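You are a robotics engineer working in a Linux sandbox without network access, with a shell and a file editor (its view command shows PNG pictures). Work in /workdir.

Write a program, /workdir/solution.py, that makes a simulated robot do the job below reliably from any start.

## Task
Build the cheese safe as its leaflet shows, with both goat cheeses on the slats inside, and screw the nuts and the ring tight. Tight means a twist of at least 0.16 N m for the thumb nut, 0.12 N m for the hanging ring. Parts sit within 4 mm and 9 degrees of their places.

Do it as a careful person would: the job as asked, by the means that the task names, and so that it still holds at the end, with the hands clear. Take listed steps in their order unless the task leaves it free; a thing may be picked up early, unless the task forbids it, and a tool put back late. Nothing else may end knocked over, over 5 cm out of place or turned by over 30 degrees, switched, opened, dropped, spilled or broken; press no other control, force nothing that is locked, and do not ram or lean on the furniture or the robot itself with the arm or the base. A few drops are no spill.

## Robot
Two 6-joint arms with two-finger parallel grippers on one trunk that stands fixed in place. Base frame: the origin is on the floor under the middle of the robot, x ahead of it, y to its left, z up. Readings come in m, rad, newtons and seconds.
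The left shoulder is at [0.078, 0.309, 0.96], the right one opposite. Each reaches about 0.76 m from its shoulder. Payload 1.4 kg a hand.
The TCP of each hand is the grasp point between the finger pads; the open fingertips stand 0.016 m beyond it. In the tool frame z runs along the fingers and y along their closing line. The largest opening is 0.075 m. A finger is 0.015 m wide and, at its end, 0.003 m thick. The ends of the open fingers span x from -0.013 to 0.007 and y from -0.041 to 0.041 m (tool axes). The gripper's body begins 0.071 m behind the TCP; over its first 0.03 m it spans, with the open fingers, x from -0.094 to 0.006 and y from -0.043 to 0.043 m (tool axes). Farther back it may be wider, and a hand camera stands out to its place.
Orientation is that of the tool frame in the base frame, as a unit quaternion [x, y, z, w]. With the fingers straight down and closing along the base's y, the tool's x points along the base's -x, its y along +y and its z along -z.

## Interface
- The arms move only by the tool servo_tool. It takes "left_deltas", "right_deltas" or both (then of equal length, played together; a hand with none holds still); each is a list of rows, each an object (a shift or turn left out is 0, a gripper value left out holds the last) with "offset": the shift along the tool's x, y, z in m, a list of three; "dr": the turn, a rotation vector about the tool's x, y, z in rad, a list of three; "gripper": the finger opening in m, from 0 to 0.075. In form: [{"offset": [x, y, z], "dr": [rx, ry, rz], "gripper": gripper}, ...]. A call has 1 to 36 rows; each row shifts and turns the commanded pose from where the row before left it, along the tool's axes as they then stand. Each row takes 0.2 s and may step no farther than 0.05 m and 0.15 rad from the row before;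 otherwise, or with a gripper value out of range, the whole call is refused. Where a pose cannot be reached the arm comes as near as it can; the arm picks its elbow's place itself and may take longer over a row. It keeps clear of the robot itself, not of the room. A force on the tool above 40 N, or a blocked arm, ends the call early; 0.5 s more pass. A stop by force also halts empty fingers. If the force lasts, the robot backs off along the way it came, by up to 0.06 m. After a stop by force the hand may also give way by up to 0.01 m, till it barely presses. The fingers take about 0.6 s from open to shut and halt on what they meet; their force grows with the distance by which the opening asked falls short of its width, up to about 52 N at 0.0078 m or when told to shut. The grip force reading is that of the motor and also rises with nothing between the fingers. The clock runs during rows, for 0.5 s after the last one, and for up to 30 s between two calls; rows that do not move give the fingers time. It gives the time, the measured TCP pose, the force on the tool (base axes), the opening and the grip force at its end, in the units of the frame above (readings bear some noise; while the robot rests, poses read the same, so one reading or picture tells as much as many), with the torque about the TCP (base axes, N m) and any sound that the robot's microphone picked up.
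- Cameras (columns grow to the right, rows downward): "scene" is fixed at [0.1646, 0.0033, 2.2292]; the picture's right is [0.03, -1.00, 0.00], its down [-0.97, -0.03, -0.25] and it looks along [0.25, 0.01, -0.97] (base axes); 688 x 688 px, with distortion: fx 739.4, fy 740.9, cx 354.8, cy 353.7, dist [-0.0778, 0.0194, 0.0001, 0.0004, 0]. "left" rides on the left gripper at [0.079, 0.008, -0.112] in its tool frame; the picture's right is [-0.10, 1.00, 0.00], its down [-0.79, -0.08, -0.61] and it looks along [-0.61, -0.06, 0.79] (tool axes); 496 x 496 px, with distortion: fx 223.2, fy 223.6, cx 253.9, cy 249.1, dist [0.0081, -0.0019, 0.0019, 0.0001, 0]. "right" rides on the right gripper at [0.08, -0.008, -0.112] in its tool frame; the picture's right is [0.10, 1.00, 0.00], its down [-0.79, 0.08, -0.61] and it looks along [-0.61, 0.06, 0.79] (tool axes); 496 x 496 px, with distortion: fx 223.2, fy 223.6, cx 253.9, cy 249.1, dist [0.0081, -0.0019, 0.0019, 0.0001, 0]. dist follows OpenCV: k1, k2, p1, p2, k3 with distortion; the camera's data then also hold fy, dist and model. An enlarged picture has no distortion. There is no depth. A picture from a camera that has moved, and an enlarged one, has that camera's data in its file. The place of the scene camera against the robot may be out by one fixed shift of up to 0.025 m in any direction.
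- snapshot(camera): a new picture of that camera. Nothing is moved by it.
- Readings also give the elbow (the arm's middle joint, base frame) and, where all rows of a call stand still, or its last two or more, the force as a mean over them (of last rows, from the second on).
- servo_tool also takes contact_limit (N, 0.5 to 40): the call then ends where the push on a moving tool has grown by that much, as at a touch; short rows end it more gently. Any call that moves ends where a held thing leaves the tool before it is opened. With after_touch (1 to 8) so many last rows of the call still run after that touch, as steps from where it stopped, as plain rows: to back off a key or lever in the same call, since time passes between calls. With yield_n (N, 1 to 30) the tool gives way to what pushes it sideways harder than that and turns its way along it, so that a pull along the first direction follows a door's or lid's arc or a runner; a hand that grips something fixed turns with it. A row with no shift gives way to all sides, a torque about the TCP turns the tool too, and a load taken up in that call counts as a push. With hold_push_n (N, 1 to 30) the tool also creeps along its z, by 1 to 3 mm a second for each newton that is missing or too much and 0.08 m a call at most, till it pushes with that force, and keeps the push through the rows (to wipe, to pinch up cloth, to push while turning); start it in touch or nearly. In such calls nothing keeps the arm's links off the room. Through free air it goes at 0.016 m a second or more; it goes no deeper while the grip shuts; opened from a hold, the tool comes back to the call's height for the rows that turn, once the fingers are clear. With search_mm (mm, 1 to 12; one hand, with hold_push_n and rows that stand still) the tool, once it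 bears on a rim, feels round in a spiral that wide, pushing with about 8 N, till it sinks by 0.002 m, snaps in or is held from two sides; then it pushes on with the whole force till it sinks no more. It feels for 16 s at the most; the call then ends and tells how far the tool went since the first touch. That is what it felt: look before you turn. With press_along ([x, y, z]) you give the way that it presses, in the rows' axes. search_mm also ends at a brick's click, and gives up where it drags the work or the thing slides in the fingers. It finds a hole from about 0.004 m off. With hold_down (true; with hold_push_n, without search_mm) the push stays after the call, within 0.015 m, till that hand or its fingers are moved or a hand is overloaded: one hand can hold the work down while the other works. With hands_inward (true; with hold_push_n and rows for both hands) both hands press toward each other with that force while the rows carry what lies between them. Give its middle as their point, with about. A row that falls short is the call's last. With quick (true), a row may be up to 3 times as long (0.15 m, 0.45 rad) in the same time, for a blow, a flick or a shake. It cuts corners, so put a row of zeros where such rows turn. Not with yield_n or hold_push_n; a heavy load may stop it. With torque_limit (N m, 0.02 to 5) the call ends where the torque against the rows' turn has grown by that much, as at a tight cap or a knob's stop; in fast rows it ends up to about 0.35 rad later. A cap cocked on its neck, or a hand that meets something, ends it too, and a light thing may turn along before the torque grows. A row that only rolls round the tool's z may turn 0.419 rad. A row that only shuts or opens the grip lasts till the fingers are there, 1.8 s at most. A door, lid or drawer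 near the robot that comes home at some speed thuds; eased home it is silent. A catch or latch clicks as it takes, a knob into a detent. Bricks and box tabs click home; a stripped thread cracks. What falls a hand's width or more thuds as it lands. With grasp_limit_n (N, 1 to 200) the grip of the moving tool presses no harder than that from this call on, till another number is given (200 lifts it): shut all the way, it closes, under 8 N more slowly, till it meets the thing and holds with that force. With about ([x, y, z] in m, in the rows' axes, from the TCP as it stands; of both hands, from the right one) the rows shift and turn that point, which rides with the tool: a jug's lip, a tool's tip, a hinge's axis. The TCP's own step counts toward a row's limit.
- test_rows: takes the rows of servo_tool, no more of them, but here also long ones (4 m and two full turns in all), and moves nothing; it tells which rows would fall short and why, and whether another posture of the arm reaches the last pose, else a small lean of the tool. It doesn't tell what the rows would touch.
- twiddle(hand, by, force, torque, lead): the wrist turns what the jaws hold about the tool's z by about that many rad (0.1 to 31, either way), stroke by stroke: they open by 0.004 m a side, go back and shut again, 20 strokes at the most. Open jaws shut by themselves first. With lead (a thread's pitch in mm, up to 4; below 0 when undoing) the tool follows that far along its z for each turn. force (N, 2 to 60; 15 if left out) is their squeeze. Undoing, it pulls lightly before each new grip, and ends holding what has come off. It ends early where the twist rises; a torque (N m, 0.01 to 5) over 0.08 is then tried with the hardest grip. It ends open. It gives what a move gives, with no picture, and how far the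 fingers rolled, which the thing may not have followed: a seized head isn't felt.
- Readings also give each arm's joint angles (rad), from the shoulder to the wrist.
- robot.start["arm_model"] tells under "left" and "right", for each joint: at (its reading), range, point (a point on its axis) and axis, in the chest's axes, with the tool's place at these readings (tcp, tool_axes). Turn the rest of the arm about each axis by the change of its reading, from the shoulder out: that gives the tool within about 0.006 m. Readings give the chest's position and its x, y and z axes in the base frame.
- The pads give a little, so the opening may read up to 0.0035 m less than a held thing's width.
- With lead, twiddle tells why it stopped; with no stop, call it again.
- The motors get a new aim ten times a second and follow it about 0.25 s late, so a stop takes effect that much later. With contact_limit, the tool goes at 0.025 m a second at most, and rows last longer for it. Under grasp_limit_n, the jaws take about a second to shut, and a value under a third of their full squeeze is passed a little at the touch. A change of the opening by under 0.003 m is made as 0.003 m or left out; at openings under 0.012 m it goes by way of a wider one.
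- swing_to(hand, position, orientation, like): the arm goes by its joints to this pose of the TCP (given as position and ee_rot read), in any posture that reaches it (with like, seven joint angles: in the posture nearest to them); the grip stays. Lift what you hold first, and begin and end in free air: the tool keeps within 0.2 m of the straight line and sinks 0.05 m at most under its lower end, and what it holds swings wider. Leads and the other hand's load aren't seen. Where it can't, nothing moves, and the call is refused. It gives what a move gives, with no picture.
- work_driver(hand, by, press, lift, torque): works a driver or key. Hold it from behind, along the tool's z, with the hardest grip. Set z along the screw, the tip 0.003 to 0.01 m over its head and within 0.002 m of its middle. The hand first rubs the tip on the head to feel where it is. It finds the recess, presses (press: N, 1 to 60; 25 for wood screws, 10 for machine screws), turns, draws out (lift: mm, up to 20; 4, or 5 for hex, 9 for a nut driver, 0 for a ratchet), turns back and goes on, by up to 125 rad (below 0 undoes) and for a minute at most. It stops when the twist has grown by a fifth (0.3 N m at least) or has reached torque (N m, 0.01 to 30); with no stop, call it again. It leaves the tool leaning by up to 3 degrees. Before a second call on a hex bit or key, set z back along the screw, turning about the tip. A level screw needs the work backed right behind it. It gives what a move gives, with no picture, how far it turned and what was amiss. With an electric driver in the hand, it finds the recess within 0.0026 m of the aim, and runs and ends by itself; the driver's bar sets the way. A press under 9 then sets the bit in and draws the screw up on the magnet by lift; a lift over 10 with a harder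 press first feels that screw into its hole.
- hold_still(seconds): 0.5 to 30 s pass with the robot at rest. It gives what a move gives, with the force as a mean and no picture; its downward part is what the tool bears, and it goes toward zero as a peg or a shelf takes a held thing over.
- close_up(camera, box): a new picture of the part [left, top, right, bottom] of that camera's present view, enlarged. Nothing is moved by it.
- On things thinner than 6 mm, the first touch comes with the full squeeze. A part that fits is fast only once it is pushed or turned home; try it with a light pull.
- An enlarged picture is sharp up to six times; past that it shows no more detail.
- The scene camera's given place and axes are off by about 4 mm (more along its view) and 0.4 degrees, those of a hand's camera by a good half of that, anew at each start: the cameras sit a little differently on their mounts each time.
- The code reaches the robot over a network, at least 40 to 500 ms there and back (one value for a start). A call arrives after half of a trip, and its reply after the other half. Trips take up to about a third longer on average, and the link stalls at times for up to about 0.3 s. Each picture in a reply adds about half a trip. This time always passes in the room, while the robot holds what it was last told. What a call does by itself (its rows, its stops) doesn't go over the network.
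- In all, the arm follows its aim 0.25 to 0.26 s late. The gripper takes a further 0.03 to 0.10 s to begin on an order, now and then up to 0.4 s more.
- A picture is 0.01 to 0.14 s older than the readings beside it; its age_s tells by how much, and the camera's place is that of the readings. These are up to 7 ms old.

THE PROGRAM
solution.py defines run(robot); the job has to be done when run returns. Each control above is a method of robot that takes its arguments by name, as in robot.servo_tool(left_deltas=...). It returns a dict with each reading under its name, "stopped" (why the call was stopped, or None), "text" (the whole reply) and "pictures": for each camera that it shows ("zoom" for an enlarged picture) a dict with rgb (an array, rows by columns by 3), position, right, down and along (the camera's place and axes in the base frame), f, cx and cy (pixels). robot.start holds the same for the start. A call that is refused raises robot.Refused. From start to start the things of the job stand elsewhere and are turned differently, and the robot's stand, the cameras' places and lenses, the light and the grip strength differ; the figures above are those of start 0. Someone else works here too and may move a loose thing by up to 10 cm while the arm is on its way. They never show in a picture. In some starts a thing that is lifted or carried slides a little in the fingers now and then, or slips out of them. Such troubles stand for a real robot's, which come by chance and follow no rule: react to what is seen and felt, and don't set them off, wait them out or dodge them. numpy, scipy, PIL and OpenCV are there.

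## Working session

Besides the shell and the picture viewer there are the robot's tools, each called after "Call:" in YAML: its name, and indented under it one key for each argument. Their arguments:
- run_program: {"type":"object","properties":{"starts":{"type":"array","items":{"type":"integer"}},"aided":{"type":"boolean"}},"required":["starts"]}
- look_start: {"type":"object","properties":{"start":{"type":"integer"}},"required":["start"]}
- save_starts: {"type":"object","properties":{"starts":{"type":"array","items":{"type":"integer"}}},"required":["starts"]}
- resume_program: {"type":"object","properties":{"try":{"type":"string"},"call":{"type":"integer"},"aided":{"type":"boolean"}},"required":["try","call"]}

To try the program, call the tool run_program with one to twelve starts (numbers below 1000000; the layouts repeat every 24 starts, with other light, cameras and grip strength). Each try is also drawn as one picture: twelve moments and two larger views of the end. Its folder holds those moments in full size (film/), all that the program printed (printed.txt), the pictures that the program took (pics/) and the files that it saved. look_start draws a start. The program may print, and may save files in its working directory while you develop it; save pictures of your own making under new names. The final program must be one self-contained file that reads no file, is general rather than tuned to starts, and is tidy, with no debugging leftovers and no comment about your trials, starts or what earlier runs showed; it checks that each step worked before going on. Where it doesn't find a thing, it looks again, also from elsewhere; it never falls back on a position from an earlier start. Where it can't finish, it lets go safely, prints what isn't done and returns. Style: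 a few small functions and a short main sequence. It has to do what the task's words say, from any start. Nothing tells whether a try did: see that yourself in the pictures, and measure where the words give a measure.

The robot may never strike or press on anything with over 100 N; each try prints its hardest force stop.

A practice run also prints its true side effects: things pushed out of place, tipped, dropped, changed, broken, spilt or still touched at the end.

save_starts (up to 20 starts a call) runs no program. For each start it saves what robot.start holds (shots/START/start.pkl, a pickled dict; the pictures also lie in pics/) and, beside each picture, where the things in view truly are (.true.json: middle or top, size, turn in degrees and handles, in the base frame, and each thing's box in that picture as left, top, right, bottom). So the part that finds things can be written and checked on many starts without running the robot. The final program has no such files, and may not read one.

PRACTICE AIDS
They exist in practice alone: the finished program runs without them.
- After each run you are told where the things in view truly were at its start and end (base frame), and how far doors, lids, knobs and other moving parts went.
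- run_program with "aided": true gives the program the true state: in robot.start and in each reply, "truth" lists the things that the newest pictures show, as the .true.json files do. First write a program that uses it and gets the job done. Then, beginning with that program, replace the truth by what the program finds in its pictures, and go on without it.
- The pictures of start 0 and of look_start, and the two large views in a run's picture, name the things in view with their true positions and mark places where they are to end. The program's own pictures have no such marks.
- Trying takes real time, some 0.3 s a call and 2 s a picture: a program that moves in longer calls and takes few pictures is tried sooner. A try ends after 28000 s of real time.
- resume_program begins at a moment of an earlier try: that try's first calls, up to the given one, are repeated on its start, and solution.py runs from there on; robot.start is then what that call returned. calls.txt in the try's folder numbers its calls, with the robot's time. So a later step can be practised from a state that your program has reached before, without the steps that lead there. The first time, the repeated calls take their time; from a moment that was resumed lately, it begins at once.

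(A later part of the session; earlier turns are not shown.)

```bash
cd /workdir; cat src/a_geom.py src/b_shapes.py
```

```text
"""Builds the cheese safe: slats, cheeses, posts, panels, roof, thumb nuts and hanging ring.

Every part has a small solid model. The models are fitted to the edges in the pictures, which gives
the true places of the parts and of the hands; grasps and ways are checked against the same models.
Lengths are in m, angles in rad, poses are 4 x 4 matrices in the robot's base frame.
"""
import functools
import itertools
from types import SimpleNamespace

import cv2
import numpy as np
from scipy.linalg import block_diag
from scipy.sparse.csgraph import dijkstra
from scipy.spatial import ConvexHull, cKDTree
from scipy.spatial.transform import Rotation

MM, DEG = 1e-3, np.pi / 180
EX, EY, EZ = np.eye(3)
TABLE_Z = 0.74
RANDOM = np.random.default_rng(1)


class Failed(Exception):
    """A step did not work."""


# ---------------------------------------------------------------- poses

def vec(*values):
    return np.array(values, float)


def unit(v):
    return v / np.maximum(np.linalg.norm(v, axis=-1, keepdims=True), 1e-12)


def wrap(angle, period=2 * np.pi):
    return (angle + period / 2) % period - period / 2


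def rotation(v):
    return cv2.Rodrigues(np.array(v, float))[0]


def rotvec(R):
    return cv2.Rodrigues(np.array(R, float))[0].ravel()


def pose(p=(0, 0, 0), R=None):
    T = np.eye(4)
    T[:3, 3] = p
    if R is not None:
        T[:3, :3] = R
    return T


def turn(v, about=(0, 0, 0)):
    R = rotation(v)
    return pose(about - R @ about, R)


def flat(x, y, yaw=0.0, z=TABLE_Z):
    return pose((x, y, z), rotation(yaw * EZ))


def inverse(T):
    return np.linalg.inv(T)


def carry(T, points):
    return np.asarray(points) @ T[:3, :3].T + T[:3, 3]


def shifted(T, shift):
    moved = np.array(T)
    moved[..., :3, 3] += shift
    return moved


def yaw_of(T):
    return np.arctan2(T[1, 0] - T[0, 1], T[0, 0] + T[1, 1])


def tilt_of(T):
    return np.arccos(np.clip(T[2, 2], -1, 1))


def difference(A, B):
    """Shift and turn from pose A to pose B, in A's axes."""
    D = inverse(A) @ B
    return np.r_[D[:3, 3], rotvec(D[:3, :3])]


def nudged(T, step):
    return T @ pose(step[:3], rotation(step[3:]))


def between(A, B, share):
    return nudged(A, share * difference(A, B))


def spread(shift_mm, turn_deg):
    return np.r_[np.ones(3) * shift_mm * MM, np.ones(3) * turn_deg * DEG]


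def adjoint(T):
    """Takes a small shift and turn in T's axes to the same motion about the base frame's origin."""
    A = np.zeros((6, 6))
    A[:3, :3] = A[3:, 3:] = T[:3, :3]
    A[:3, 3:] = np.cross(T[:3, 3], T[:3, :3].T).T
    return A


# ---------------------------------------------------------------- what is known, and how well

class Frame:
    """A pose that may ride on another one. Its gain takes its entries in the filter to its own motion."""
    index, gain = None, np.eye(6)

    def __init__(self, local, parent=None):
        self.local, self.parent = local, parent

    @property
    def T(self):
        return self.parent.T @ self.local if self.parent else self.local

    @property
    def p(self):
        return self.T[:3, 3]

    def nudge(self, step):
        self.local = nudged(self.local, step)


class Belief:
    """A Kalman filter over the cameras' mounts, the arms' errors and the places of all parts."""

    def __init__(self):
        self.frames, self.P = [], np.zeros((0, 0))

    def add(self, frame, doubt):
        frame.index = len(self.P) + np.arange(len(doubt))
        self.frames.append(frame)
        self.P = block_diag(self.P, np.diag(doubt ** 2))
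        return frame

    def slope(self, frame):
        """How a frame moves with each entry of the filter."""
        S = np.zeros((6, len(self.P)))
        while frame:
            if frame.index is not None:
                S[:, frame.index] = adjoint(frame.T) @ frame.gain
            frame = frame.parent
        return S

    def nudge(self, step):
        for frame in self.frames:
            frame.nudge(step[frame.index])

    def loosen(self, frame, doubt, axes=np.eye(3)):
        """Adds doubt about a frame, given along the axes named."""
        M = block_diag(*[frame.T[:3, :3].T @ axes] * 2) * doubt
        self.P[np.ix_(frame.index, frame.index)] += M @ M.T

    def fade(self, index, keep, doubt):
        self.P[index] *= np.reshape(keep, (-1, 1))
        self.P[:, index] *= keep
        self.P[index, index] += (1 - np.square(keep)) * doubt ** 2

    def put(self, frame, T, parent, doubt, axes=np.eye(3)):
        """Sets a frame anew and forgets what was known of it."""
        frame.local, frame.parent = inverse(parent.T) @ T if parent else T, parent
        self.fade(frame.index, 0.0, 0.0)
        self.loosen(frame, doubt, axes)

    def attach(self, frame, parent):
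        """Lets a frame ride on another one from now on, and keeps what is known of it."""
        F, T = np.eye(len(self.P)), frame.T
        F[frame.index] = adjoint(inverse(T)) @ (self.slope(frame) - self.slope(parent))
        frame.local, frame.parent = inverse(parent.T) @ T if parent else T, parent
        self.P = F @ self.P @ F.T

    def doubt(self, frame, other, at):
        """The doubt about one frame against another, in the axes of the pose at."""
        S = adjoint(inverse(at)) @ (self.slope(frame) - self.slope(other))
        return np.sqrt(np.abs(np.diag(S @ self.P @ S.T)))

    def state(self):
        return self.P.copy(), [dict(vars(frame)) for frame in self.frames]

    def restore(self, state):
        self.P = state[0].copy()
        for frame, values in zip(self.frames, state[1]):
            vars(frame).update(values)


# ---------------------------------------------------------------- shapes of the parts

TABLE, BLUE, WOOD, BRASS, CREAM, DARK, PAPER, OTHER = range(8)
SIGNS = (-1, 1)
CORNERS = [vec(x, y, 0) for x, y in ((1, 1), (-1, 1), (-1, -1), (1, -1))]
NOTCHES = vec(-1.5, -0.5, 0.5, 1.5) * 33.4 * MM


class Shape:
    """Convex solids (given in mm), and marks on the edges and outlines that a camera can find."""

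    def __init__(self):
        self.blocks, self.drums, self.marks = [], [], []

    def hull(self, corners, colour):
        planes = ConvexHull(np.array(corners) * MM).equations * (1, 1, 1, -1)
        self.blocks.append((np.array(corners) * MM, np.unique(planes.round(6), axis=0), colour))

    def box(self, low, high, colour, edges=True):
        low, high = np.minimum(low, high), np.maximum(low, high)
        planes = np.c_[np.r_[np.eye(3), -np.eye(3)], np.r_[high, -low] * MM]
        self.blocks.append((np.array(list(itertools.product(*zip(low, high)))) * MM, planes, colour))
        if edges:
            (x0, y0, z0), (x1, y1, z1) = low, high
            self.prism([(x0, y0), (x1, y0), (x1, y1), (x0, y1)], z0, z1)

    def prism(self, outline, z0, z1):
        for a, b in zip(outline, outline[1:] + outline[:1]):
            self.line((*a, z0), (*b, z0))
            self.line((*a, z1), (*b, z1))
            self.line((*a, z0), (*a, z1))

    def line(self, a, b, radius=0.0):
        a, b = vec(*a), vec(*b)
        length = np.linalg.norm(b - a)
        count = int(round(np.sqrt(length) * 1.3)) if length > 4.5 else 0
        for share in (np.arange(count) + 0.75) / (count + 0.5):
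            self.mark(a + share * (b - a), unit(b - a), radius)

    def circle(self, middle, size, radius=0.0, axes=(EX, EY)):
        for angle in np.linspace(0, 2 * np.pi, 8 * int(np.ceil(np.sqrt(size) * 0.9)), endpoint=False):
            c, s = np.cos(angle), np.sin(angle)
            self.mark(middle + size * (c * axes[0] + s * axes[1]), c * axes[1] - s * axes[0], radius)

    def mark(self, point, direction, radius):
        """A point on an edge, or with a radius on the axis of a round bar, whose two outlines count."""
        self.marks += [np.r_[point * MM, direction, side * radius * MM] for side in (SIGNS if radius else (0,))]

    def drum(self, x, y, radius, z0, z1, colour, rims=True):
        self.drums.append((vec(x, y, radius, z0, z1) * MM, colour))
        self.line((x, y, z0), (x, y, z1), radius)
        for z in (z0, z1) if rims else ():
            self.circle(vec(x, y, z), radius)

    def done(self, spacing=6 * MM):
        self.marks = np.array(self.marks).reshape(-1, 7)
        skins = [block_skin(corners, planes, spacing) for corners, planes, _ in self.blocks]
        self.skin = np.vstack(skins + [drum_skin(size, spacing) for size, _ in self.drums])
        self.low, self.high = self.skin.min(0), self.skin.max(0)
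        self.middle, self.reach = (self.low + self.high) / 2, np.linalg.norm(self.high - self.low) / 2
        self.corners = self.skin[ConvexHull(self.skin).vertices]
        return self

    def distance(self, points):
        """About how far each point lies outside the shape; never too much."""
        gaps = [(planes[:, :3] @ points.T - planes[:, 3:]).max(0) for _, planes, _ in self.blocks]
        for (x, y, radius, z0, z1), _ in self.drums:
            beyond = np.abs(points[:, 2] - (z0 + z1) / 2) - (z1 - z0) / 2
            gaps.append(np.maximum(np.hypot(points[:, 0] - x, points[:, 1] - y) - radius, beyond))
        return np.min(gaps, 0)

    def cast(self, origin, rays):
        """How far each ray runs till it meets the shape, and the colour there."""
        depth, colours = np.full(len(rays), np.inf), np.full(len(rays), OTHER)
        spans = [(block_span(planes, origin, rays), colour) for _, planes, colour in self.blocks]
        spans += [(drum_span(size, origin, rays), colour) for size, colour in self.drums]
        for (enter, leave), colour in spans:
            hit = (enter < leave) & (enter > 0) & (enter < depth)
            depth[hit], colours[hit] = enter[hit], colour
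        return depth, colours


def steps(low, high, spacing):
    return np.linspace(low, high, int(np.ceil(np.linalg.norm(high - low) / spacing)) + 1)


def block_skin(corners, planes, spacing):
    grid = np.stack(np.meshgrid(*map(steps, corners.min(0), corners.max(0), [spacing] * 3)), -1).reshape(-1, 3)
    depth = (planes[:, 3] - grid @ planes[:, :3].T).min(1)
    return np.r_[corners, grid[(depth > -1e-5) & (depth < 0.55 * spacing)]]


def drum_skin(size, spacing):
    x, y, radius, z0, z1 = size
    rings = [(radius, z) for z in steps(z0, z1, spacing)] + [(r, z1) for r in steps(0, radius, spacing)]
    return np.array([(x + r * np.cos(a), y + r * np.sin(a), z) for r, z in rings for a in steps(0, 2 * np.pi, spacing / max(r, spacing))])


def block_span(planes, origin, rays):
    slope = planes[:, :3] @ rays.T
    run = (planes[:, 3] - planes[:, :3] @ origin)[:, None] / np.where(slope == 0, 1e-12, slope)
    return np.where(slope < 0, run, -np.inf).max(0), np.where(slope >= 0, run, np.inf).min(0)


def drum_span(size, origin, rays):
    x, y, radius, z0, z1 = size
    off = origin[:2] - (x, y)
    a, b = np.maximum((rays[:, :2] ** 2).sum(1), 1e-12), rays[:, :2] @ off
    half = np.sqrt(np.maximum(b * b - a * (off @ off - radius ** 2), 0))
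    caps = (vec(z0, z1) - origin[2])[:, None] / np.where(rays[:, 2] == 0, 1e-12, rays[:, 2])
    return np.maximum((-b - half) / a, caps.min(0)), np.minimum((-b + half) / a, caps.max(0))


def base_shape():
    s = Shape()
    s.box((-98.1, -98.1, 5.4), (98.1, 98.1, 19.4), WOOD)
    for x, y, _ in CORNERS:
        s.box((x * 70, y * 70, 0), (x * 86, y * 86, 5.4), OTHER, edges=False)
        s.drum(x * 78.1, y * 78.1, 2.9, 20, 138, OTHER, rims=False)
        s.circle(vec(x * 78.1, y * 78.1, 139.8), 1.9)
        s.box((x * 92, y * 70, 20), (x * 95, y * 95, 29.7), OTHER, edges=False)
        s.box((x * 70, y * 92, 20), (x * 95, y * 95, 29.7), OTHER, edges=False)
        s.prism([(x * a, y * b) for a, b in ((95, 95), (70, 95), (70, 92), (92, 92), (92, 70), (95, 70))], 20, 29.7)
    ends = [-64] + [y / MM + side * 7.15 for y in NOTCHES for side in SIGNS] + [64]
    for side in SIGNS:
        s.box((side * 37.8, -64, 19.7), (side * 46.4, 64, 26.3), WOOD)
        for y0, y1 in zip(ends[::2], ends[1::2]):
            s.box((side * 37.8, y0, 26.3), (side * 46.4, y1, 29.6), WOOD)
    return s.done()


def post_shape():
    s = Shape()
    s.box((-13, -13, 0), (13, 13, 100), BLUE, edges=False)
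    s.box((7, -4, -0.05), (13.05, 4, 100.05), WOOD, edges=False)
    s.box((-4, 7, -0.05), (4, 13.05, 100.05), WOOD, edges=False)
    s.box((-4, -4, -0.05), (4, 4, 100.05), OTHER, edges=False)
    s.prism([(-13, -13), (13, -13), (13, -4), (7, -4), (7, 4), (13, 4), (13, 13), (4, 13), (4, 7), (-4, 7), (-4, 13), (-13, 13)], 0, 100)
    s.prism([(-4, -4), (4, -4), (4, 4), (-4, 4)], 0, 100)
    return s.done()


def panel_shape(places=((0, 0),)):
    s = Shape()
    for (y, z), side in itertools.product(places, SIGNS):
        s.box((side * 53.3, y - 3, z), (side * 69.5, y + 3, z + 99), WOOD, edges=False)
        s.box((-53.3, y - 3, z + 49.5 + side * 37.1), (53.3, y + 3, z + 49.5 + side * 49.5), WOOD, edges=False)
        for face in (y - 3, y + 3):
            s.line((side * 53.3, face, z + 12.4), (side * 53.3, face, z + 86.6))
            s.line((-53.3, face, z + 49.5 + side * 37.1), (53.3, face, z + 49.5 + side * 37.1))
    for y, z in places:
        s.box((-53.3, y - 0.3, z + 12.4), (53.3, y + 0.3, z + 86.6), OTHER, edges=False)
        s.prism([(-69.5, y - 3), (69.5, y - 3), (69.5, y + 3), (-69.5, y + 3)], z, z + 99)
    return s


def roof_shape():
    s = Shape()
    s.box((-98.2, -98.2, 0), (98.2, 98.2, 11.9), BLUE)
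    s.drum(0, 0, 18.1, 12, 28.8, BLUE, rims=False)
    s.circle(vec(0, 0, 28.8), 17.6)
    s.drum(0, 0, 2.9, 29, 36.5, OTHER, rims=False)
    for corner in CORNERS:
        for z in (0, 11.9):
            s.circle(corner * 78.1 + z * EZ, 3.8)
    return s.done()


def ring_shape():
    s = Shape()
    s.drum(0, 0, 13, 0, 14.3, DARK)
    s.circle(vec(0, 0, 30.1), 14.7, 3.05, (EX, EZ))
    for angle in np.arange(16) * np.pi / 8:
        middle = vec(14.7 * np.cos(angle), 0, 30.1 + 14.7 * np.sin(angle))
        s.box(middle - 2.4, middle + 2.4, DARK, edges=False)
    return s.done()


def slat_shape():
    s = Shape()
    s.box((-58, -6, 0), (58, 6, 12), WOOD)
    return s.done()


def cheese_shape():
    s = Shape()
    s.drum(0, 0, 28.2, 6, 26, CREAM, rims=False)
    s.drums.append((vec(0, 0, 27.2, 0, 31.4) * MM, CREAM))
    s.circle(vec(0, 0, 31.4), 27.2)
    s.circle(vec(0, 0, 2.5), 27.3)
    return s.done()


def nut_shape():
    s = Shape()
    s.drum(0, 0, 12.05, 4.2, 13, BRASS, rims=False)
    s.drum(0, 0, 8, 0, 4.2, BRASS, rims=False)
    s.circle(vec(0, 0, 4.2), 12.05)
    s.circle(vec(0, 0, 13.4), 11.7)
    s.circle(vec(0, 0, 13.8), 3.05)
    return s.done()


def rack_shape(s):
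    s.box((-49, -97, 0), (49, 97, 4), WOOD, edges=False)
    ends = [-97] + [y + side * 4 for y, _ in RACK_SLOTS for side in SIGNS] + [97]
    for side, (y0, y1) in itertools.product(SIGNS, zip(ends[::2], ends[1::2])):
        s.box((side * 33, y0, 4), (side * 49, y1, 18), WOOD, edges=False)
    return s


def leaflet_shape():
    s = Shape()
    s.hull([(x + back, y, z) for x, z in ((-77, 0), (78, 268)) for y in (-215, 215) for back in (0, 12)], PAPER)
    s.box((-70, -215, 0), (90, 215, 1), OTHER, edges=False)
    for side in SIGNS:
        s.line((-77, side * 215, 0), (78, side * 215, 268))
    s.line((-77, -215, 0), (-77, 215, 0))
    return s.done(15 * MM)


def block_shape(low, high, spacing=20 * MM):
    s = Shape()
    s.box(low, high, OTHER, edges=False)
    return s.done(spacing)


@functools.cache
def hand_shape(gap_mm):
    """The gripper in its tool frame, with its camera."""
    s = Shape()
    for side in SIGNS:
        finger = ((7, 0, 16), (-7, 0, 16), (7, 3, 16), (-7, 3, 16), (7, 0, -66), (-82, 0, -66), (7, 28, -66), (-82, 28, -66))
        s.hull([(x, side * (gap_mm / 2 + y), z) for x, y, z in finger], DARK)
    s.box((-94, -50, -98), (8, 50, -66), DARK, edges=False)
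    s.drum(-44, 0, 36, -200, -98, DARK, rims=False)
    housing = [vec(80, y, -112) + up * vec(0.79, 0, 0.61) + ahead * vec(-0.61, 0, 0.79)
               for y in (-22, 22) for up in (-21, 21) for ahead in (-25, 1)]
    s.hull(housing, DARK)
    s.hull([(x, y, z) for y in (-15, 15) for x, z in ((-15, -150), (-15, -125), (66, -126), (85, -150))], DARK)
    return s.done(12 * MM)


RACK_SLOTS = [(y, 4) for y in (-75, -25, 25, 75)]
SHAPES = dict(base=base_shape(), post=post_shape(), panel=panel_shape().done(), roof=roof_shape(), ring=ring_shape(), slat=slat_shape(),
              cheese=cheese_shape(), nut=nut_shape(), leaflet=leaflet_shape(), rack=rack_shape(panel_shape(RACK_SLOTS)).done())
EMPTY_RACK = rack_shape(Shape()).done()
LINKS = [block_shape((-45, -50, -50), (45, 50, 310)), block_shape((-95, -50, -45), (45, 50, 280)), block_shape((-42, -42, -35), (42, 42, 110))]
CHEST = block_shape((-120, -425, 840), (152, 425, 905))
KEPT_FREE = block_shape((-230, -140, 0), (230, 140, 1), 8 * MM)
FLOOR = block_shape((-1000, -2000, -5), (0, 2000, 0.1), 1.0)


class Body(Frame):
    """A part, or a piece of the robot, at its present place."""

    def __init__(self, kind, T, parent=None, shape=None):
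        super().__init__(T, parent)
        self.kind, self.shape, self.seat = kind, shape or SHAPES[kind], None
```

```bash
cd /workdir; cat src/c_vision.py src/d_arm.py
```

```text
# ---------------------------------------------------------------- pictures

# Log red/green, log blue/green and log brightness against the table's colour: middles and spreads.
COLOUR_MIDDLE = np.array([(0, 0, -0.05), (-0.68, 0.25, 0.05), (-0.11, -0.24, 0.25), (-0.1, -0.7, 0.2), (-0.28, -0.07, 0.8),
                          (-0.31, 0.16, -0.65), (-0.33, 0.17, 0.6)])
COLOUR_SPREAD = np.array([(0.08, 0.06, 0.3), (0.15, 0.1, 0.45), (0.11, 0.08, 0.45), (0.16, 0.2, 0.6), (0.06, 0.07, 0.3),
                          (0.11, 0.1, 0.45), (0.07, 0.07, 0.5)])
# How well a colour that is seen (row) stands for one that is expected (column): shade and gloss change colours.
ALIKE = np.maximum(np.eye(7, 8), 0.3 * np.outer(np.arange(7) != TABLE, np.arange(8) != TABLE))
ALIKE[[CREAM, WOOD, WOOD], [BRASS, BRASS, CREAM]] = 0.7, 0.5, 0.5


class View:
    """A picture and the camera that took it."""

    def __init__(self, picture, camera):
        self.camera, self.rgb, self.size = camera, picture["rgb"], len(picture["rgb"])
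        self.mount = inverse(camera.as_read()) @ camera_pose(picture)
        self.focal = vec(picture["f"], picture.get("fy", picture["f"]))
        self.centre, self.dist = vec(picture["cx"], picture["cy"]) - 0.5, picture.get("dist")
        self.smooth = cv2.GaussianBlur(self.rgb.astype(np.float32), (0, 0), 0.7)

    @property
    def T(self):
        return self.camera.T @ self.mount

    def project(self, points):
        local = carry(inverse(self.T), points)
        x, y = np.moveaxis(local[..., :2] / np.maximum(local[..., 2:], 1e-3), -1, 0)
        if self.dist is not None:
            k1, k2, p1, p2, _ = self.dist
            r2 = np.minimum(x * x + y * y, 4.0)
            gain = 1 + k1 * r2 + k2 * r2 * r2
            x, y = x * gain + 2 * p1 * x * y + p2 * (r2 + 2 * x * x), y * gain + p1 * (r2 + 2 * y * y) + 2 * p2 * x * y
        return np.stack([x, y], -1) * self.focal + self.centre

    def rays(self, pixels):
        xy = (np.reshape(pixels, (-1, 2)) - self.centre) / self.focal
        if self.dist is not None and len(xy):
            xy = cv2.undistortPoints(xy[:, None], np.eye(3), np.array(self.dist, float))[:, 0]
        return unit(np.c_[xy, np.ones(len(xy))] @ self.T[:3, :3].T)

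    def on_level(self, pixels, z):
        origin, rays = self.T[:3, 3], self.rays(pixels)
        return origin + rays * (z - origin[2]) / np.minimum(rays[:, 2:], -1e-3)

    def scale(self, point):
        """Pixels to a metre at this point."""
        return self.focal[0] / max(np.linalg.norm(point - self.T[:3, 3]), 0.08)

    def inside(self, pixels, margin=0):
        return ((pixels > margin) & (pixels < self.size - 1 - margin)).all(-1)

    def sample(self, pixels):
        return cv2.remap(self.smooth, pixels.astype(np.float32), None, cv2.INTER_LINEAR, borderMode=cv2.BORDER_REPLICATE)

    def like(self):
        return self.colours(self.smooth)

    def colours(self, rgb):
        """For each pixel, how much it looks like each of the known colours."""
        r, g, b = np.moveaxis(np.log(rgb + 2.0) - self.camera.white, -1, 0)
        seen = np.stack([r - g, b - g, (r + g + b) / 3], -1).astype(np.float32)
        far = (((seen[..., None, :] - COLOUR_MIDDLE) / COLOUR_SPREAD) ** 2).sum(-1)
        like = (1 + far / 8) ** -4
        return like / like.sum(-1, keepdims=True) @ ALIKE


def camera_pose(picture):
    R = np.array([picture["right"], picture["down"], picture["along"]]).T
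    return pose(picture["position"], Rotation.from_matrix(R).as_matrix())


class Camera(Frame):
    """The scene camera, or one that rides on an arm."""

    def __init__(self, robot, name, arm=None):
        picture = robot.start["pictures"][name]
        self.nominal = (inverse(arm.reading) if arm else np.eye(4)) @ camera_pose(picture)
        super().__init__(self.nominal, arm)
        self.robot, self.name, self.white = robot, name, None
        self.whole = View(picture, self)

    def as_read(self):
        return self.parent.reading @ self.nominal if self.parent else self.nominal

    def zoom(self, points, least=0.2):
        """An enlarged picture round these points; least is its smallest share of the whole view."""
        size = self.whole.size
        pixels = np.clip(self.whole.project(np.reshape(points, (-1, 3))), 0, size)
        half = np.clip(np.ptp(pixels, axis=0).max() * 0.55, least * size / 2, size / 2)
        middle = np.clip((pixels.min(0) + pixels.max(0)) / 2, half, size - half)
        box = [int(edge) for edge in (*(middle - half), *(middle + half))]
        return View(self.robot.close_up(camera=self.name, box=box)["pictures"]["zoom"], self)


def cast(bodies, origin, rays):
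    """Depth, colour and number of the body that each ray meets first; the table's number is -1."""
    depth = np.where(rays[:, 2] < -1e-3, (TABLE_Z - origin[2]) / np.minimum(rays[:, 2], -1e-3), np.inf)
    colours, owners = np.where(np.isfinite(depth), TABLE, OTHER), np.full(len(rays), -1)
    for number, body in enumerate(bodies):
        T = body.T
        way = carry(T, body.shape.middle) - origin
        near = np.flatnonzero(way @ way - np.maximum(rays @ way, 0) ** 2 < body.shape.reach ** 2)
        if len(near):
            run, colour = body.shape.cast(carry(inverse(T), origin), rays[near] @ T[:3, :3])
            first = run < depth[near]
            depth[near[first]], colours[near[first]], owners[near[first]] = run[first], colour[first], number
    return depth, colours, owners


def render(view, bodies, step):
    """Pixels on a grid, with the depth, colour and body that the models put there."""
    pixels = np.stack(np.meshgrid(*[np.arange(step / 2, view.size - 1, step)] * 2), -1)
    return (pixels, *(a.reshape(pixels.shape[:2]) for a in cast(bodies, view.T[:3, 3], view.rays(pixels))))


def outline(view, body, marks):
    """Places and directions of a body's edge marks, as this camera sees them."""
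    T = body.T
    points, directions = carry(T, marks[:, :3]), marks[:, 3:6] @ T[:3, :3].T
    return points + marks[:, 6:] * unit(np.cross(directions, points - view.T[:3, 3])), directions


def visible_marks(view, body, bodies):
    """The marks of a body that nothing hides, with their pixels, normals and the colours on either side."""
    origin = view.T[:3, 3]
    points, directions = outline(view, body, body.shape.marks)
    pixels = view.project(points)
    along = view.project(points + MM * directions) - pixels
    run = np.linalg.norm(points - origin, axis=1)
    keep = view.inside(pixels, 4) & ((points - origin) @ view.T[:3, 2] > 0.03)
    keep &= np.linalg.norm(along, axis=1) > 0.25 * MM * view.focal[0] / run
    numbers, pixels, normals = np.flatnonzero(keep), pixels[keep], unit(along[keep]) @ [[0, 1], [-1, 0]]
    aside = max(1.5, view.focal[0] / 500) * normals
    rays = np.r_[unit(points[keep] - origin), view.rays(np.r_[pixels - aside, pixels + aside])]
    depth, colours, owners = (a.reshape(3, -1) for a in cast(bodies, origin, rays))
    slack = 1.2 * MM + np.abs(body.shape.marks[numbers, 6]) * 0.7
    robot = np.array([b.kind == "robot" for b in bodies] + [False])
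    keep = (depth[0] > run[keep] - slack) & ~(robot[owners] & (depth < run[keep] + 0.01)).any(0)
    return numbers[keep], pixels[keep], normals[keep], colours[1:, keep].T


def find_edges(view, pixels, normals, sides, reach):
    """For each expected edge: how far along its normal the picture has it, and how clearly."""
    steps = np.arange(-int(reach) - 3, int(reach) + 4.0)
    line = pixels[:, None] + steps[:, None] * normals[:, None]
    along = (normals @ [[0, 1], [-1, 0]])[:, None] * 1.5
    rgb = (view.sample(line - along) + view.sample(line) + view.sample(line + along)) / 3
    slope = np.linalg.norm(rgb[:, 2:] - rgb[:, :-2], axis=-1)
    contrast = slope[:, 1:-1] / (rgb[:, 2:-2].mean(-1) + 25)
    like, rows = view.colours(rgb), np.arange(len(pixels))
    first, second = like[rows, :, sides[:, 0]], like[rows, :, sides[:, 1]]
    first_drop, second_rise = first[:, :-4] - first[:, 4:], second[:, 4:] - second[:, :-4]
    fits = np.where((sides[:, :1] == sides[:, 1:]), 0.35 * (first[:, :-4] + first[:, 4:]),
                    0.1 + np.maximum(first_drop, second_rise) * 0.6 + np.minimum(first_drop, second_rise) * 0.3)
    fits = np.where((sides == OTHER).any(1)[:, None], np.maximum(fits, 0.5), fits)
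    peak = (slope[:, 1:-1] >= slope[:, :-2]) & (slope[:, 1:-1] > slope[:, 2:])
    clear = peak * np.maximum(fits, 0) * contrast ** 2 / (contrast ** 2 + 0.12 ** 2)
    best = (clear * np.exp(-0.6 * (steps[2:-2] / reach) ** 2)).argmax(1)
    before, top, after = (slope[rows, best + k] for k in range(3))
    return steps[best + 2] + np.clip(0.5 * (before - after) / np.minimum(before - 2 * top + after, -1e-6), -0.5, 0.5), clear[rows, best]


def match(view, body, bodies, reach):
    """Pairs a body's visible edges with edges in the picture, no farther off than reach."""
    numbers, pixels, normals, sides = visible_marks(view, body, bodies)
    if len(numbers) < 6:
        return None
    scale = view.scale(carry(body.T, body.shape.marks[numbers, :3].mean(0)))
    reach = np.clip(reach * scale, 2, 40)
    offsets, clear = find_edges(view, pixels, normals, sides, reach)
    return SimpleNamespace(view=view, body=body, marks=body.shape.marks[numbers], normals=normals,
                           found=pixels + offsets[:, None] * normals, clear=clear, reach=reach, scale=scale)


def misfit(pair):
    points, _ = outline(pair.view, pair.body, pair.marks)
    return points, ((pair.view.project(points) - pair.found) * pair.normals).sum(1)


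def normal_equations(belief, pairs):
    H, b = np.zeros_like(belief.P), np.zeros(len(belief.P))
    for pair in pairs:
        (points, error), camera = misfit(pair), pair.view.T
        local = carry(inverse(camera), points)
        across = pair.normals * pair.view.focal / local[:, 2:]
        slope = np.c_[across, -(across * local[:, :2]).sum(1) / local[:, 2]] @ camera[:3, :3].T
        J, S = np.c_[slope, np.cross(points, slope)], belief.slope(pair.body) - belief.slope(pair.view.camera)
        weight = pair.clear / (1 + (error / (0.3 * pair.reach)) ** 2) ** 2
        weight *= min(1, 3 / np.sqrt(len(error))) / (0.4 ** 2 + (0.2 * MM * pair.scale) ** 2)
        H, b = H + S.T @ (J.T @ (J * weight[:, None])) @ S, b + S.T @ (J.T @ (weight * error))
    return H, b


def in_view(view, body):
    middle = carry(body.T, body.shape.middle)
    ahead = (middle - view.T[:3, 3]) @ view.T[:3, 2] > -body.shape.reach
    return ahead and len(body.shape.marks) and view.inside(view.project(carry(body.T, body.shape.marks[::3, :3]))).any()


def stray(belief, view, body):
    """How far from their expected places a body's edges may lie, across the line of sight."""
    doubt = belief.doubt(body, view.camera, pose(carry(body.T, body.shape.middle), view.T[:3, :3]))
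    return 2.2 * np.hypot(doubt[:2].max(), doubt[3:].max() * body.shape.reach)


def fit(belief, views, targets, bodies, reach=None, first_step=None):
    """Corrects all that is believed till the targets' edges lie on the pictures' edges."""
    moved = np.zeros(len(belief.P)) if first_step is None else first_step
    belief.nudge(moved)
    seen = [(view, body, reach or min(stray(belief, view, body), 0.012)) for view in views for body in targets if in_view(view, body)]
    farthest = max([far for _, _, far in seen], default=0)
    for share in (1, 0.8, 0.5, 0.3, 0.15, 0) if farthest > 4 * MM else (1, 0.5, 0):
        pairs = [pair for view, body, far in seen if (pair := match(view, body, bodies, MM + share * far))]
        for _ in range(3):
            H, b = normal_equations(belief, pairs)
            P = np.linalg.solve(np.eye(len(H)) + belief.P @ H, belief.P)
            step = P @ (H @ moved - b) - moved
            belief.nudge(step)
            moved = moved + step
    belief.P = (P + P.T) / 2
    return pairs


def agreement(pairs, body=None):
    """The share of the expected edges that was found in place, and their number."""
    good = [np.minimum(pair.clear / 0.25, 1) * (np.abs(misfit(pair)[1]) < max(1.0, 0.6 * MM * pair.scale))
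            for pair in pairs if body in (None, pair.body)]
    return (np.concatenate(good).mean(), sum(map(len, good))) if good else (0.0, 0)


def table_white(view, bodies):
    """The camera's colour of the table, against which all other colours are judged."""
    pixels, depth, colours, _ = render(view, bodies, view.size / 60)
    spots = view.on_level(pixels, TABLE_Z).reshape(*depth.shape, 3)
    near = (colours == TABLE) & (np.abs(spots[..., :2] - (0.6, 0)) < (0.25, 0.55)).all(-1)
    seen = np.log(view.sample(pixels)[near] + 2)
    reddest = seen[:, 0] - seen[:, 1] + 0.5 * (seen[:, 2] - seen[:, 1])
    return np.median(seen[reddest > np.percentile(reddest, 80) - 0.12], 0)


def coloured_points(view, bodies, targets):
    """Points on and round the targets, the colours that they should have, and which are on the targets."""
    pixels, depth, colours, owners = render(view, bodies, view.size / 70)
    wanted = np.isin(owners, [bodies.index(body) for body in targets])
    keep = cv2.dilate(wanted.astype(np.uint8), np.ones((5, 5))) > 0
    keep &= (colours != OTHER) & ~np.array([body.kind == "robot" for body in bodies] + [False])[owners]
    return view.T[:3, 3] + view.rays(pixels[keep]) * depth[keep, None], colours[keep], wanted[keep]


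def likeness(view, body, bodies):
    """How well the colours on and round a body fit the picture."""
    points, colours, on = coloured_points(view, bodies, [body])
    if len(points) < 10:
        return 0.0
    like = view.colours(view.sample(view.project(points)[None]))[0, np.arange(len(points)), colours]
    return min(like[side].mean() for side in (on, ~on) if side.any())


def rough_step(belief, view, targets, bodies, alone=False, cells=124):
    """A first correction, from draws of what may be, that brings the colours in the picture into place."""
    points, colours, _ = coloured_points(view, bodies, targets)
    if len(points) < 20:
        return np.zeros(len(belief.P))
    like = view.colours(cv2.resize(view.smooth, (cells, cells), interpolation=cv2.INTER_AREA))
    like[render(view, [body for body in bodies if body.kind == "robot"], view.size / cells)[3] >= 0] = 0.3
    S = belief.slope(targets[0]) - belief.slope(None if alone else view.camera)
    root = np.linalg.cholesky(S @ belief.P @ S.T + 1e-12 * np.eye(6))
    draws = RANDOM.normal(size=(900, 6)) * 1.3
    for _ in range(4):
        motions = draws @ root.T
        pixels = view.project(points + motions[:, None, :3] + np.cross(motions[:, None, 3:], points))
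        x, y = np.clip(np.moveaxis(pixels, -1, 0) * cells / view.size, 0, cells - 1).astype(int)
        score = np.where(view.inside(pixels), like[y, x, colours], 0.3).mean(1) - 0.001 * (draws ** 2).sum(1)
        best = draws[np.argsort(-score)[:12]]
        draws = np.r_[best, RANDOM.multivariate_normal(best[:4].mean(0), np.cov(best.T), 250)]
    return belief.P @ S.T @ np.linalg.solve(root.T, best[0])


# ---------------------------------------------------------------- arms

JOINT_LOW, JOINT_HIGH = vec(-2.4, -1.2, 0.5, -1.47, -1.35, -1.98), vec(2.4, 1.95, 2.75, 1.47, 1.35, 1.98)
JOINT_AXES = (2, 1, 1, 1, 0, 2)
JOINT_SHIFTS = [(0, 0, 0), (0.02, 0, 0), (0, 0, 0.264), (-0.06, 0, 0.245), (0, 0, 0.074), (0, 0, 0)]
WRIST_TO_TCP = vec(0.044, 0, 0.1663)
LINK_MASSES = vec(0, 0, 0.9, 0.5, 0.6, 0.8)
# Each joint may read wrong by a fixed angle, by a share of its angle, by its load and by its play.
JOINT_DOUBT = np.repeat(vec(2.0, 0.6, 0.25, 0.13), 6) * DEG
MIDDLE_POSTURE = vec(0, 0.6, 1.3, 0.8, 0, 0)


def joint_frames(shoulder, q):
    """The frames behind the six joints, and the tool's; q may be a stack of postures."""
    frames, T = [], pose(shoulder)
    for angle, axis, shift in zip(np.moveaxis(q, -1, 0), JOINT_AXES, JOINT_SHIFTS):
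        step, a, b = np.tile(pose(shift), (*np.shape(angle), 1, 1)), (axis + 1) % 3, (axis + 2) % 3
        step[..., a, a] = step[..., b, b] = np.cos(angle)
        step[..., b, a], step[..., a, b] = np.sin(angle), -np.sin(angle)
        frames.append(T := T @ step)
    return frames + [T @ pose(WRIST_TO_TCP)]


def joint_angles(shoulder, T):
    """The posture for each tool pose; where it is too far, the elbow comes out straight."""
    x, y, z = np.moveaxis(T[..., :3, 3] - T[..., :3, :3] @ WRIST_TO_TCP - shoulder, -1, 0)
    swivel = np.arctan2(y, x)
    c, s = np.cos(swivel)[..., None], np.sin(swivel)[..., None]
    ahead, aside = c * T[..., 0, :3] + s * T[..., 1, :3], c * T[..., 1, :3] - s * T[..., 0, :3]
    pitch = np.arctan2(ahead[..., 2], T[..., 2, 2])
    out, up = np.hypot(x, y) - 0.02 - 0.074 * np.sin(pitch), z - 0.074 * np.cos(pitch)
    upper, fore = 0.264, np.hypot(0.06, 0.245)
    bend = np.arccos(np.clip((out ** 2 + up ** 2 - upper ** 2 - fore ** 2) / (2 * upper * fore), -1, 1))
    lift, elbow = np.arctan2(out, up) - np.arctan2(fore * np.sin(bend), upper + fore * np.cos(bend)), bend + np.arctan2(0.06, 0.245)
    return np.stack([swivel, lift, elbow, wrap(pitch - lift - elbow), -np.arcsin(np.clip(aside[..., 2], -1, 1)),
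                     np.arctan2(aside[..., 0], aside[..., 1])], -1)


def leeway(q):
    """How far a posture is from the nearest end of a joint; below zero it can't be taken."""
    return np.minimum(q - JOINT_LOW, JOINT_HIGH - q).min(-1)


def heading_pose(p, heading, pitch):
    """The tool at p, leaning by pitch from straight down towards the heading."""
    return pose(p, rotation(heading * EZ) @ rotation((np.pi - pitch) * EY))


class Arm(Frame):
    """One arm. As a frame it is the true pose of the tool, which the filter tells from the read one."""

    def __init__(self, robot, name, belief):
        super().__init__(np.eye(4))
        self.robot, self.name, self.belief = robot, name, belief
        self.side = 1 if name == "left" else -1
        self.shoulder, self.errors, self.read_q = vec(0.06, 0.3 * self.side, 0.96), np.zeros(24), None
        self.hand, self.held = Body("robot", np.eye(4), self, hand_shape(75)), None
        self.links = [Body("robot", np.eye(4), shape=shape) for shape in LINKS]
        self.bodies, self.park, self.width = self.links + [self.hand], vec(1.7 * self.side, -0.1, 1.55, 1.2, 0, 0), None
        belief.add(self, JOINT_DOUBT)
        self.read(robot.start)
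        self.camera = belief.add(Camera(robot, name, self), spread(2.2, 0.25))

    @property
    def parked(self):
        return np.abs(self.q - self.park).max() < 0.2

    def tool(self, q):
        return joint_frames(self.shoulder, q)[-1]

    def posture(self, T):
        return joint_angles(self.shoulder, T)

    def error_terms(self, q):
        """The joints' axes and places, and how the joints' errors follow from the filter's entries."""
        frames = joint_frames(self.shoulder, q)
        axes, places = np.array([T[:3, k] for T, k in zip(frames, JOINT_AXES)]), np.array([T[:3, 3] for T in frames[:6]])
        masses = np.r_[places[:5], [carry(frames[6], (-0.035, 0, -0.1))]]
        loads = [np.cross(LINK_MASSES[k:] @ (masses[k:] - places[k]), -9.81 * EZ) @ axes[k] for k in range(6)]
        return axes, places, np.hstack([np.eye(6), np.diag(q - MIDDLE_POSTURE), np.diag(loads), np.eye(6)])

    def read(self, reply):
        self.reading = pose(reply[self.name + "_position"], Rotation.from_quat(reply[self.name + "_ee_rot"]).as_matrix())
        self.gap, self.force = reply[self.name + "_finger_gap"], vec(*reply[self.name + "_wrist_force"])
        self.hand.shape = hand_shape(round(self.gap / MM))
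        q = self.posture(self.reading)
        if self.read_q is not None:
            travel = np.abs(q - self.read_q)
            keep = np.exp(-(travel + 0.2 * travel.sum()) / 0.1)
            self.belief.fade(self.index[18:], keep, JOINT_DOUBT[18:])
            self.errors = self.errors * np.r_[np.ones(18), keep]
        self.read_q, self.terms = q, self.error_terms(q)
        self.nudge(0)

    def nudge(self, step):
        axes, places, terms = self.terms
        self.errors = self.errors + step
        self.q = self.read_q + terms @ self.errors
        frames = joint_frames(self.shoulder, self.q)
        self.local = frames[-1]
        self.gain = adjoint(inverse(self.local)) @ np.c_[np.cross(places, axes), axes].T @ terms
        for link, T in zip(self.links, frames[1:4]):
            link.local = T

    def rows(self, postures, speed=1.0, since=None):
        """Rows that take the true tool through these postures."""
        rows, last_q = [], self.q if since is None else since
        aim = self.tool(last_q - self.error_terms(last_q)[2] @ self.errors) if since is not None else self.reading
        for q in postures:
            tools = self.tool(np.linspace(last_q, q, 7))
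            lengths = np.array([np.linalg.norm(difference(A, B).reshape(2, 3), axis=1) for A, B in zip(tools, tools[1:])])
            for true_q in np.linspace(last_q, q, int((lengths.max(0) * 6 / (0.04, 0.125)).max() / speed) + 2)[1:]:
                goal = self.tool(true_q - self.error_terms(true_q)[2] @ self.errors)
                step, aim = difference(aim, goal), goal
                rows.append(dict(offset=step[:3].tolist(), dr=step[3:].tolist()))
            last_q = q
        return rows

    def line(self, goal, start=None, spacing=0.02):
        """Postures along the straight line to a tool pose."""
        start = self.T if start is None else start
        shift, twist = np.linalg.norm(difference(start, goal).reshape(2, 3), axis=1)
        shares = np.linspace(0, 1, int(max(shift / spacing, twist / 0.12)) + 2)[1:]
        return self.posture(np.array([between(start, goal, share) for share in shares]))
```

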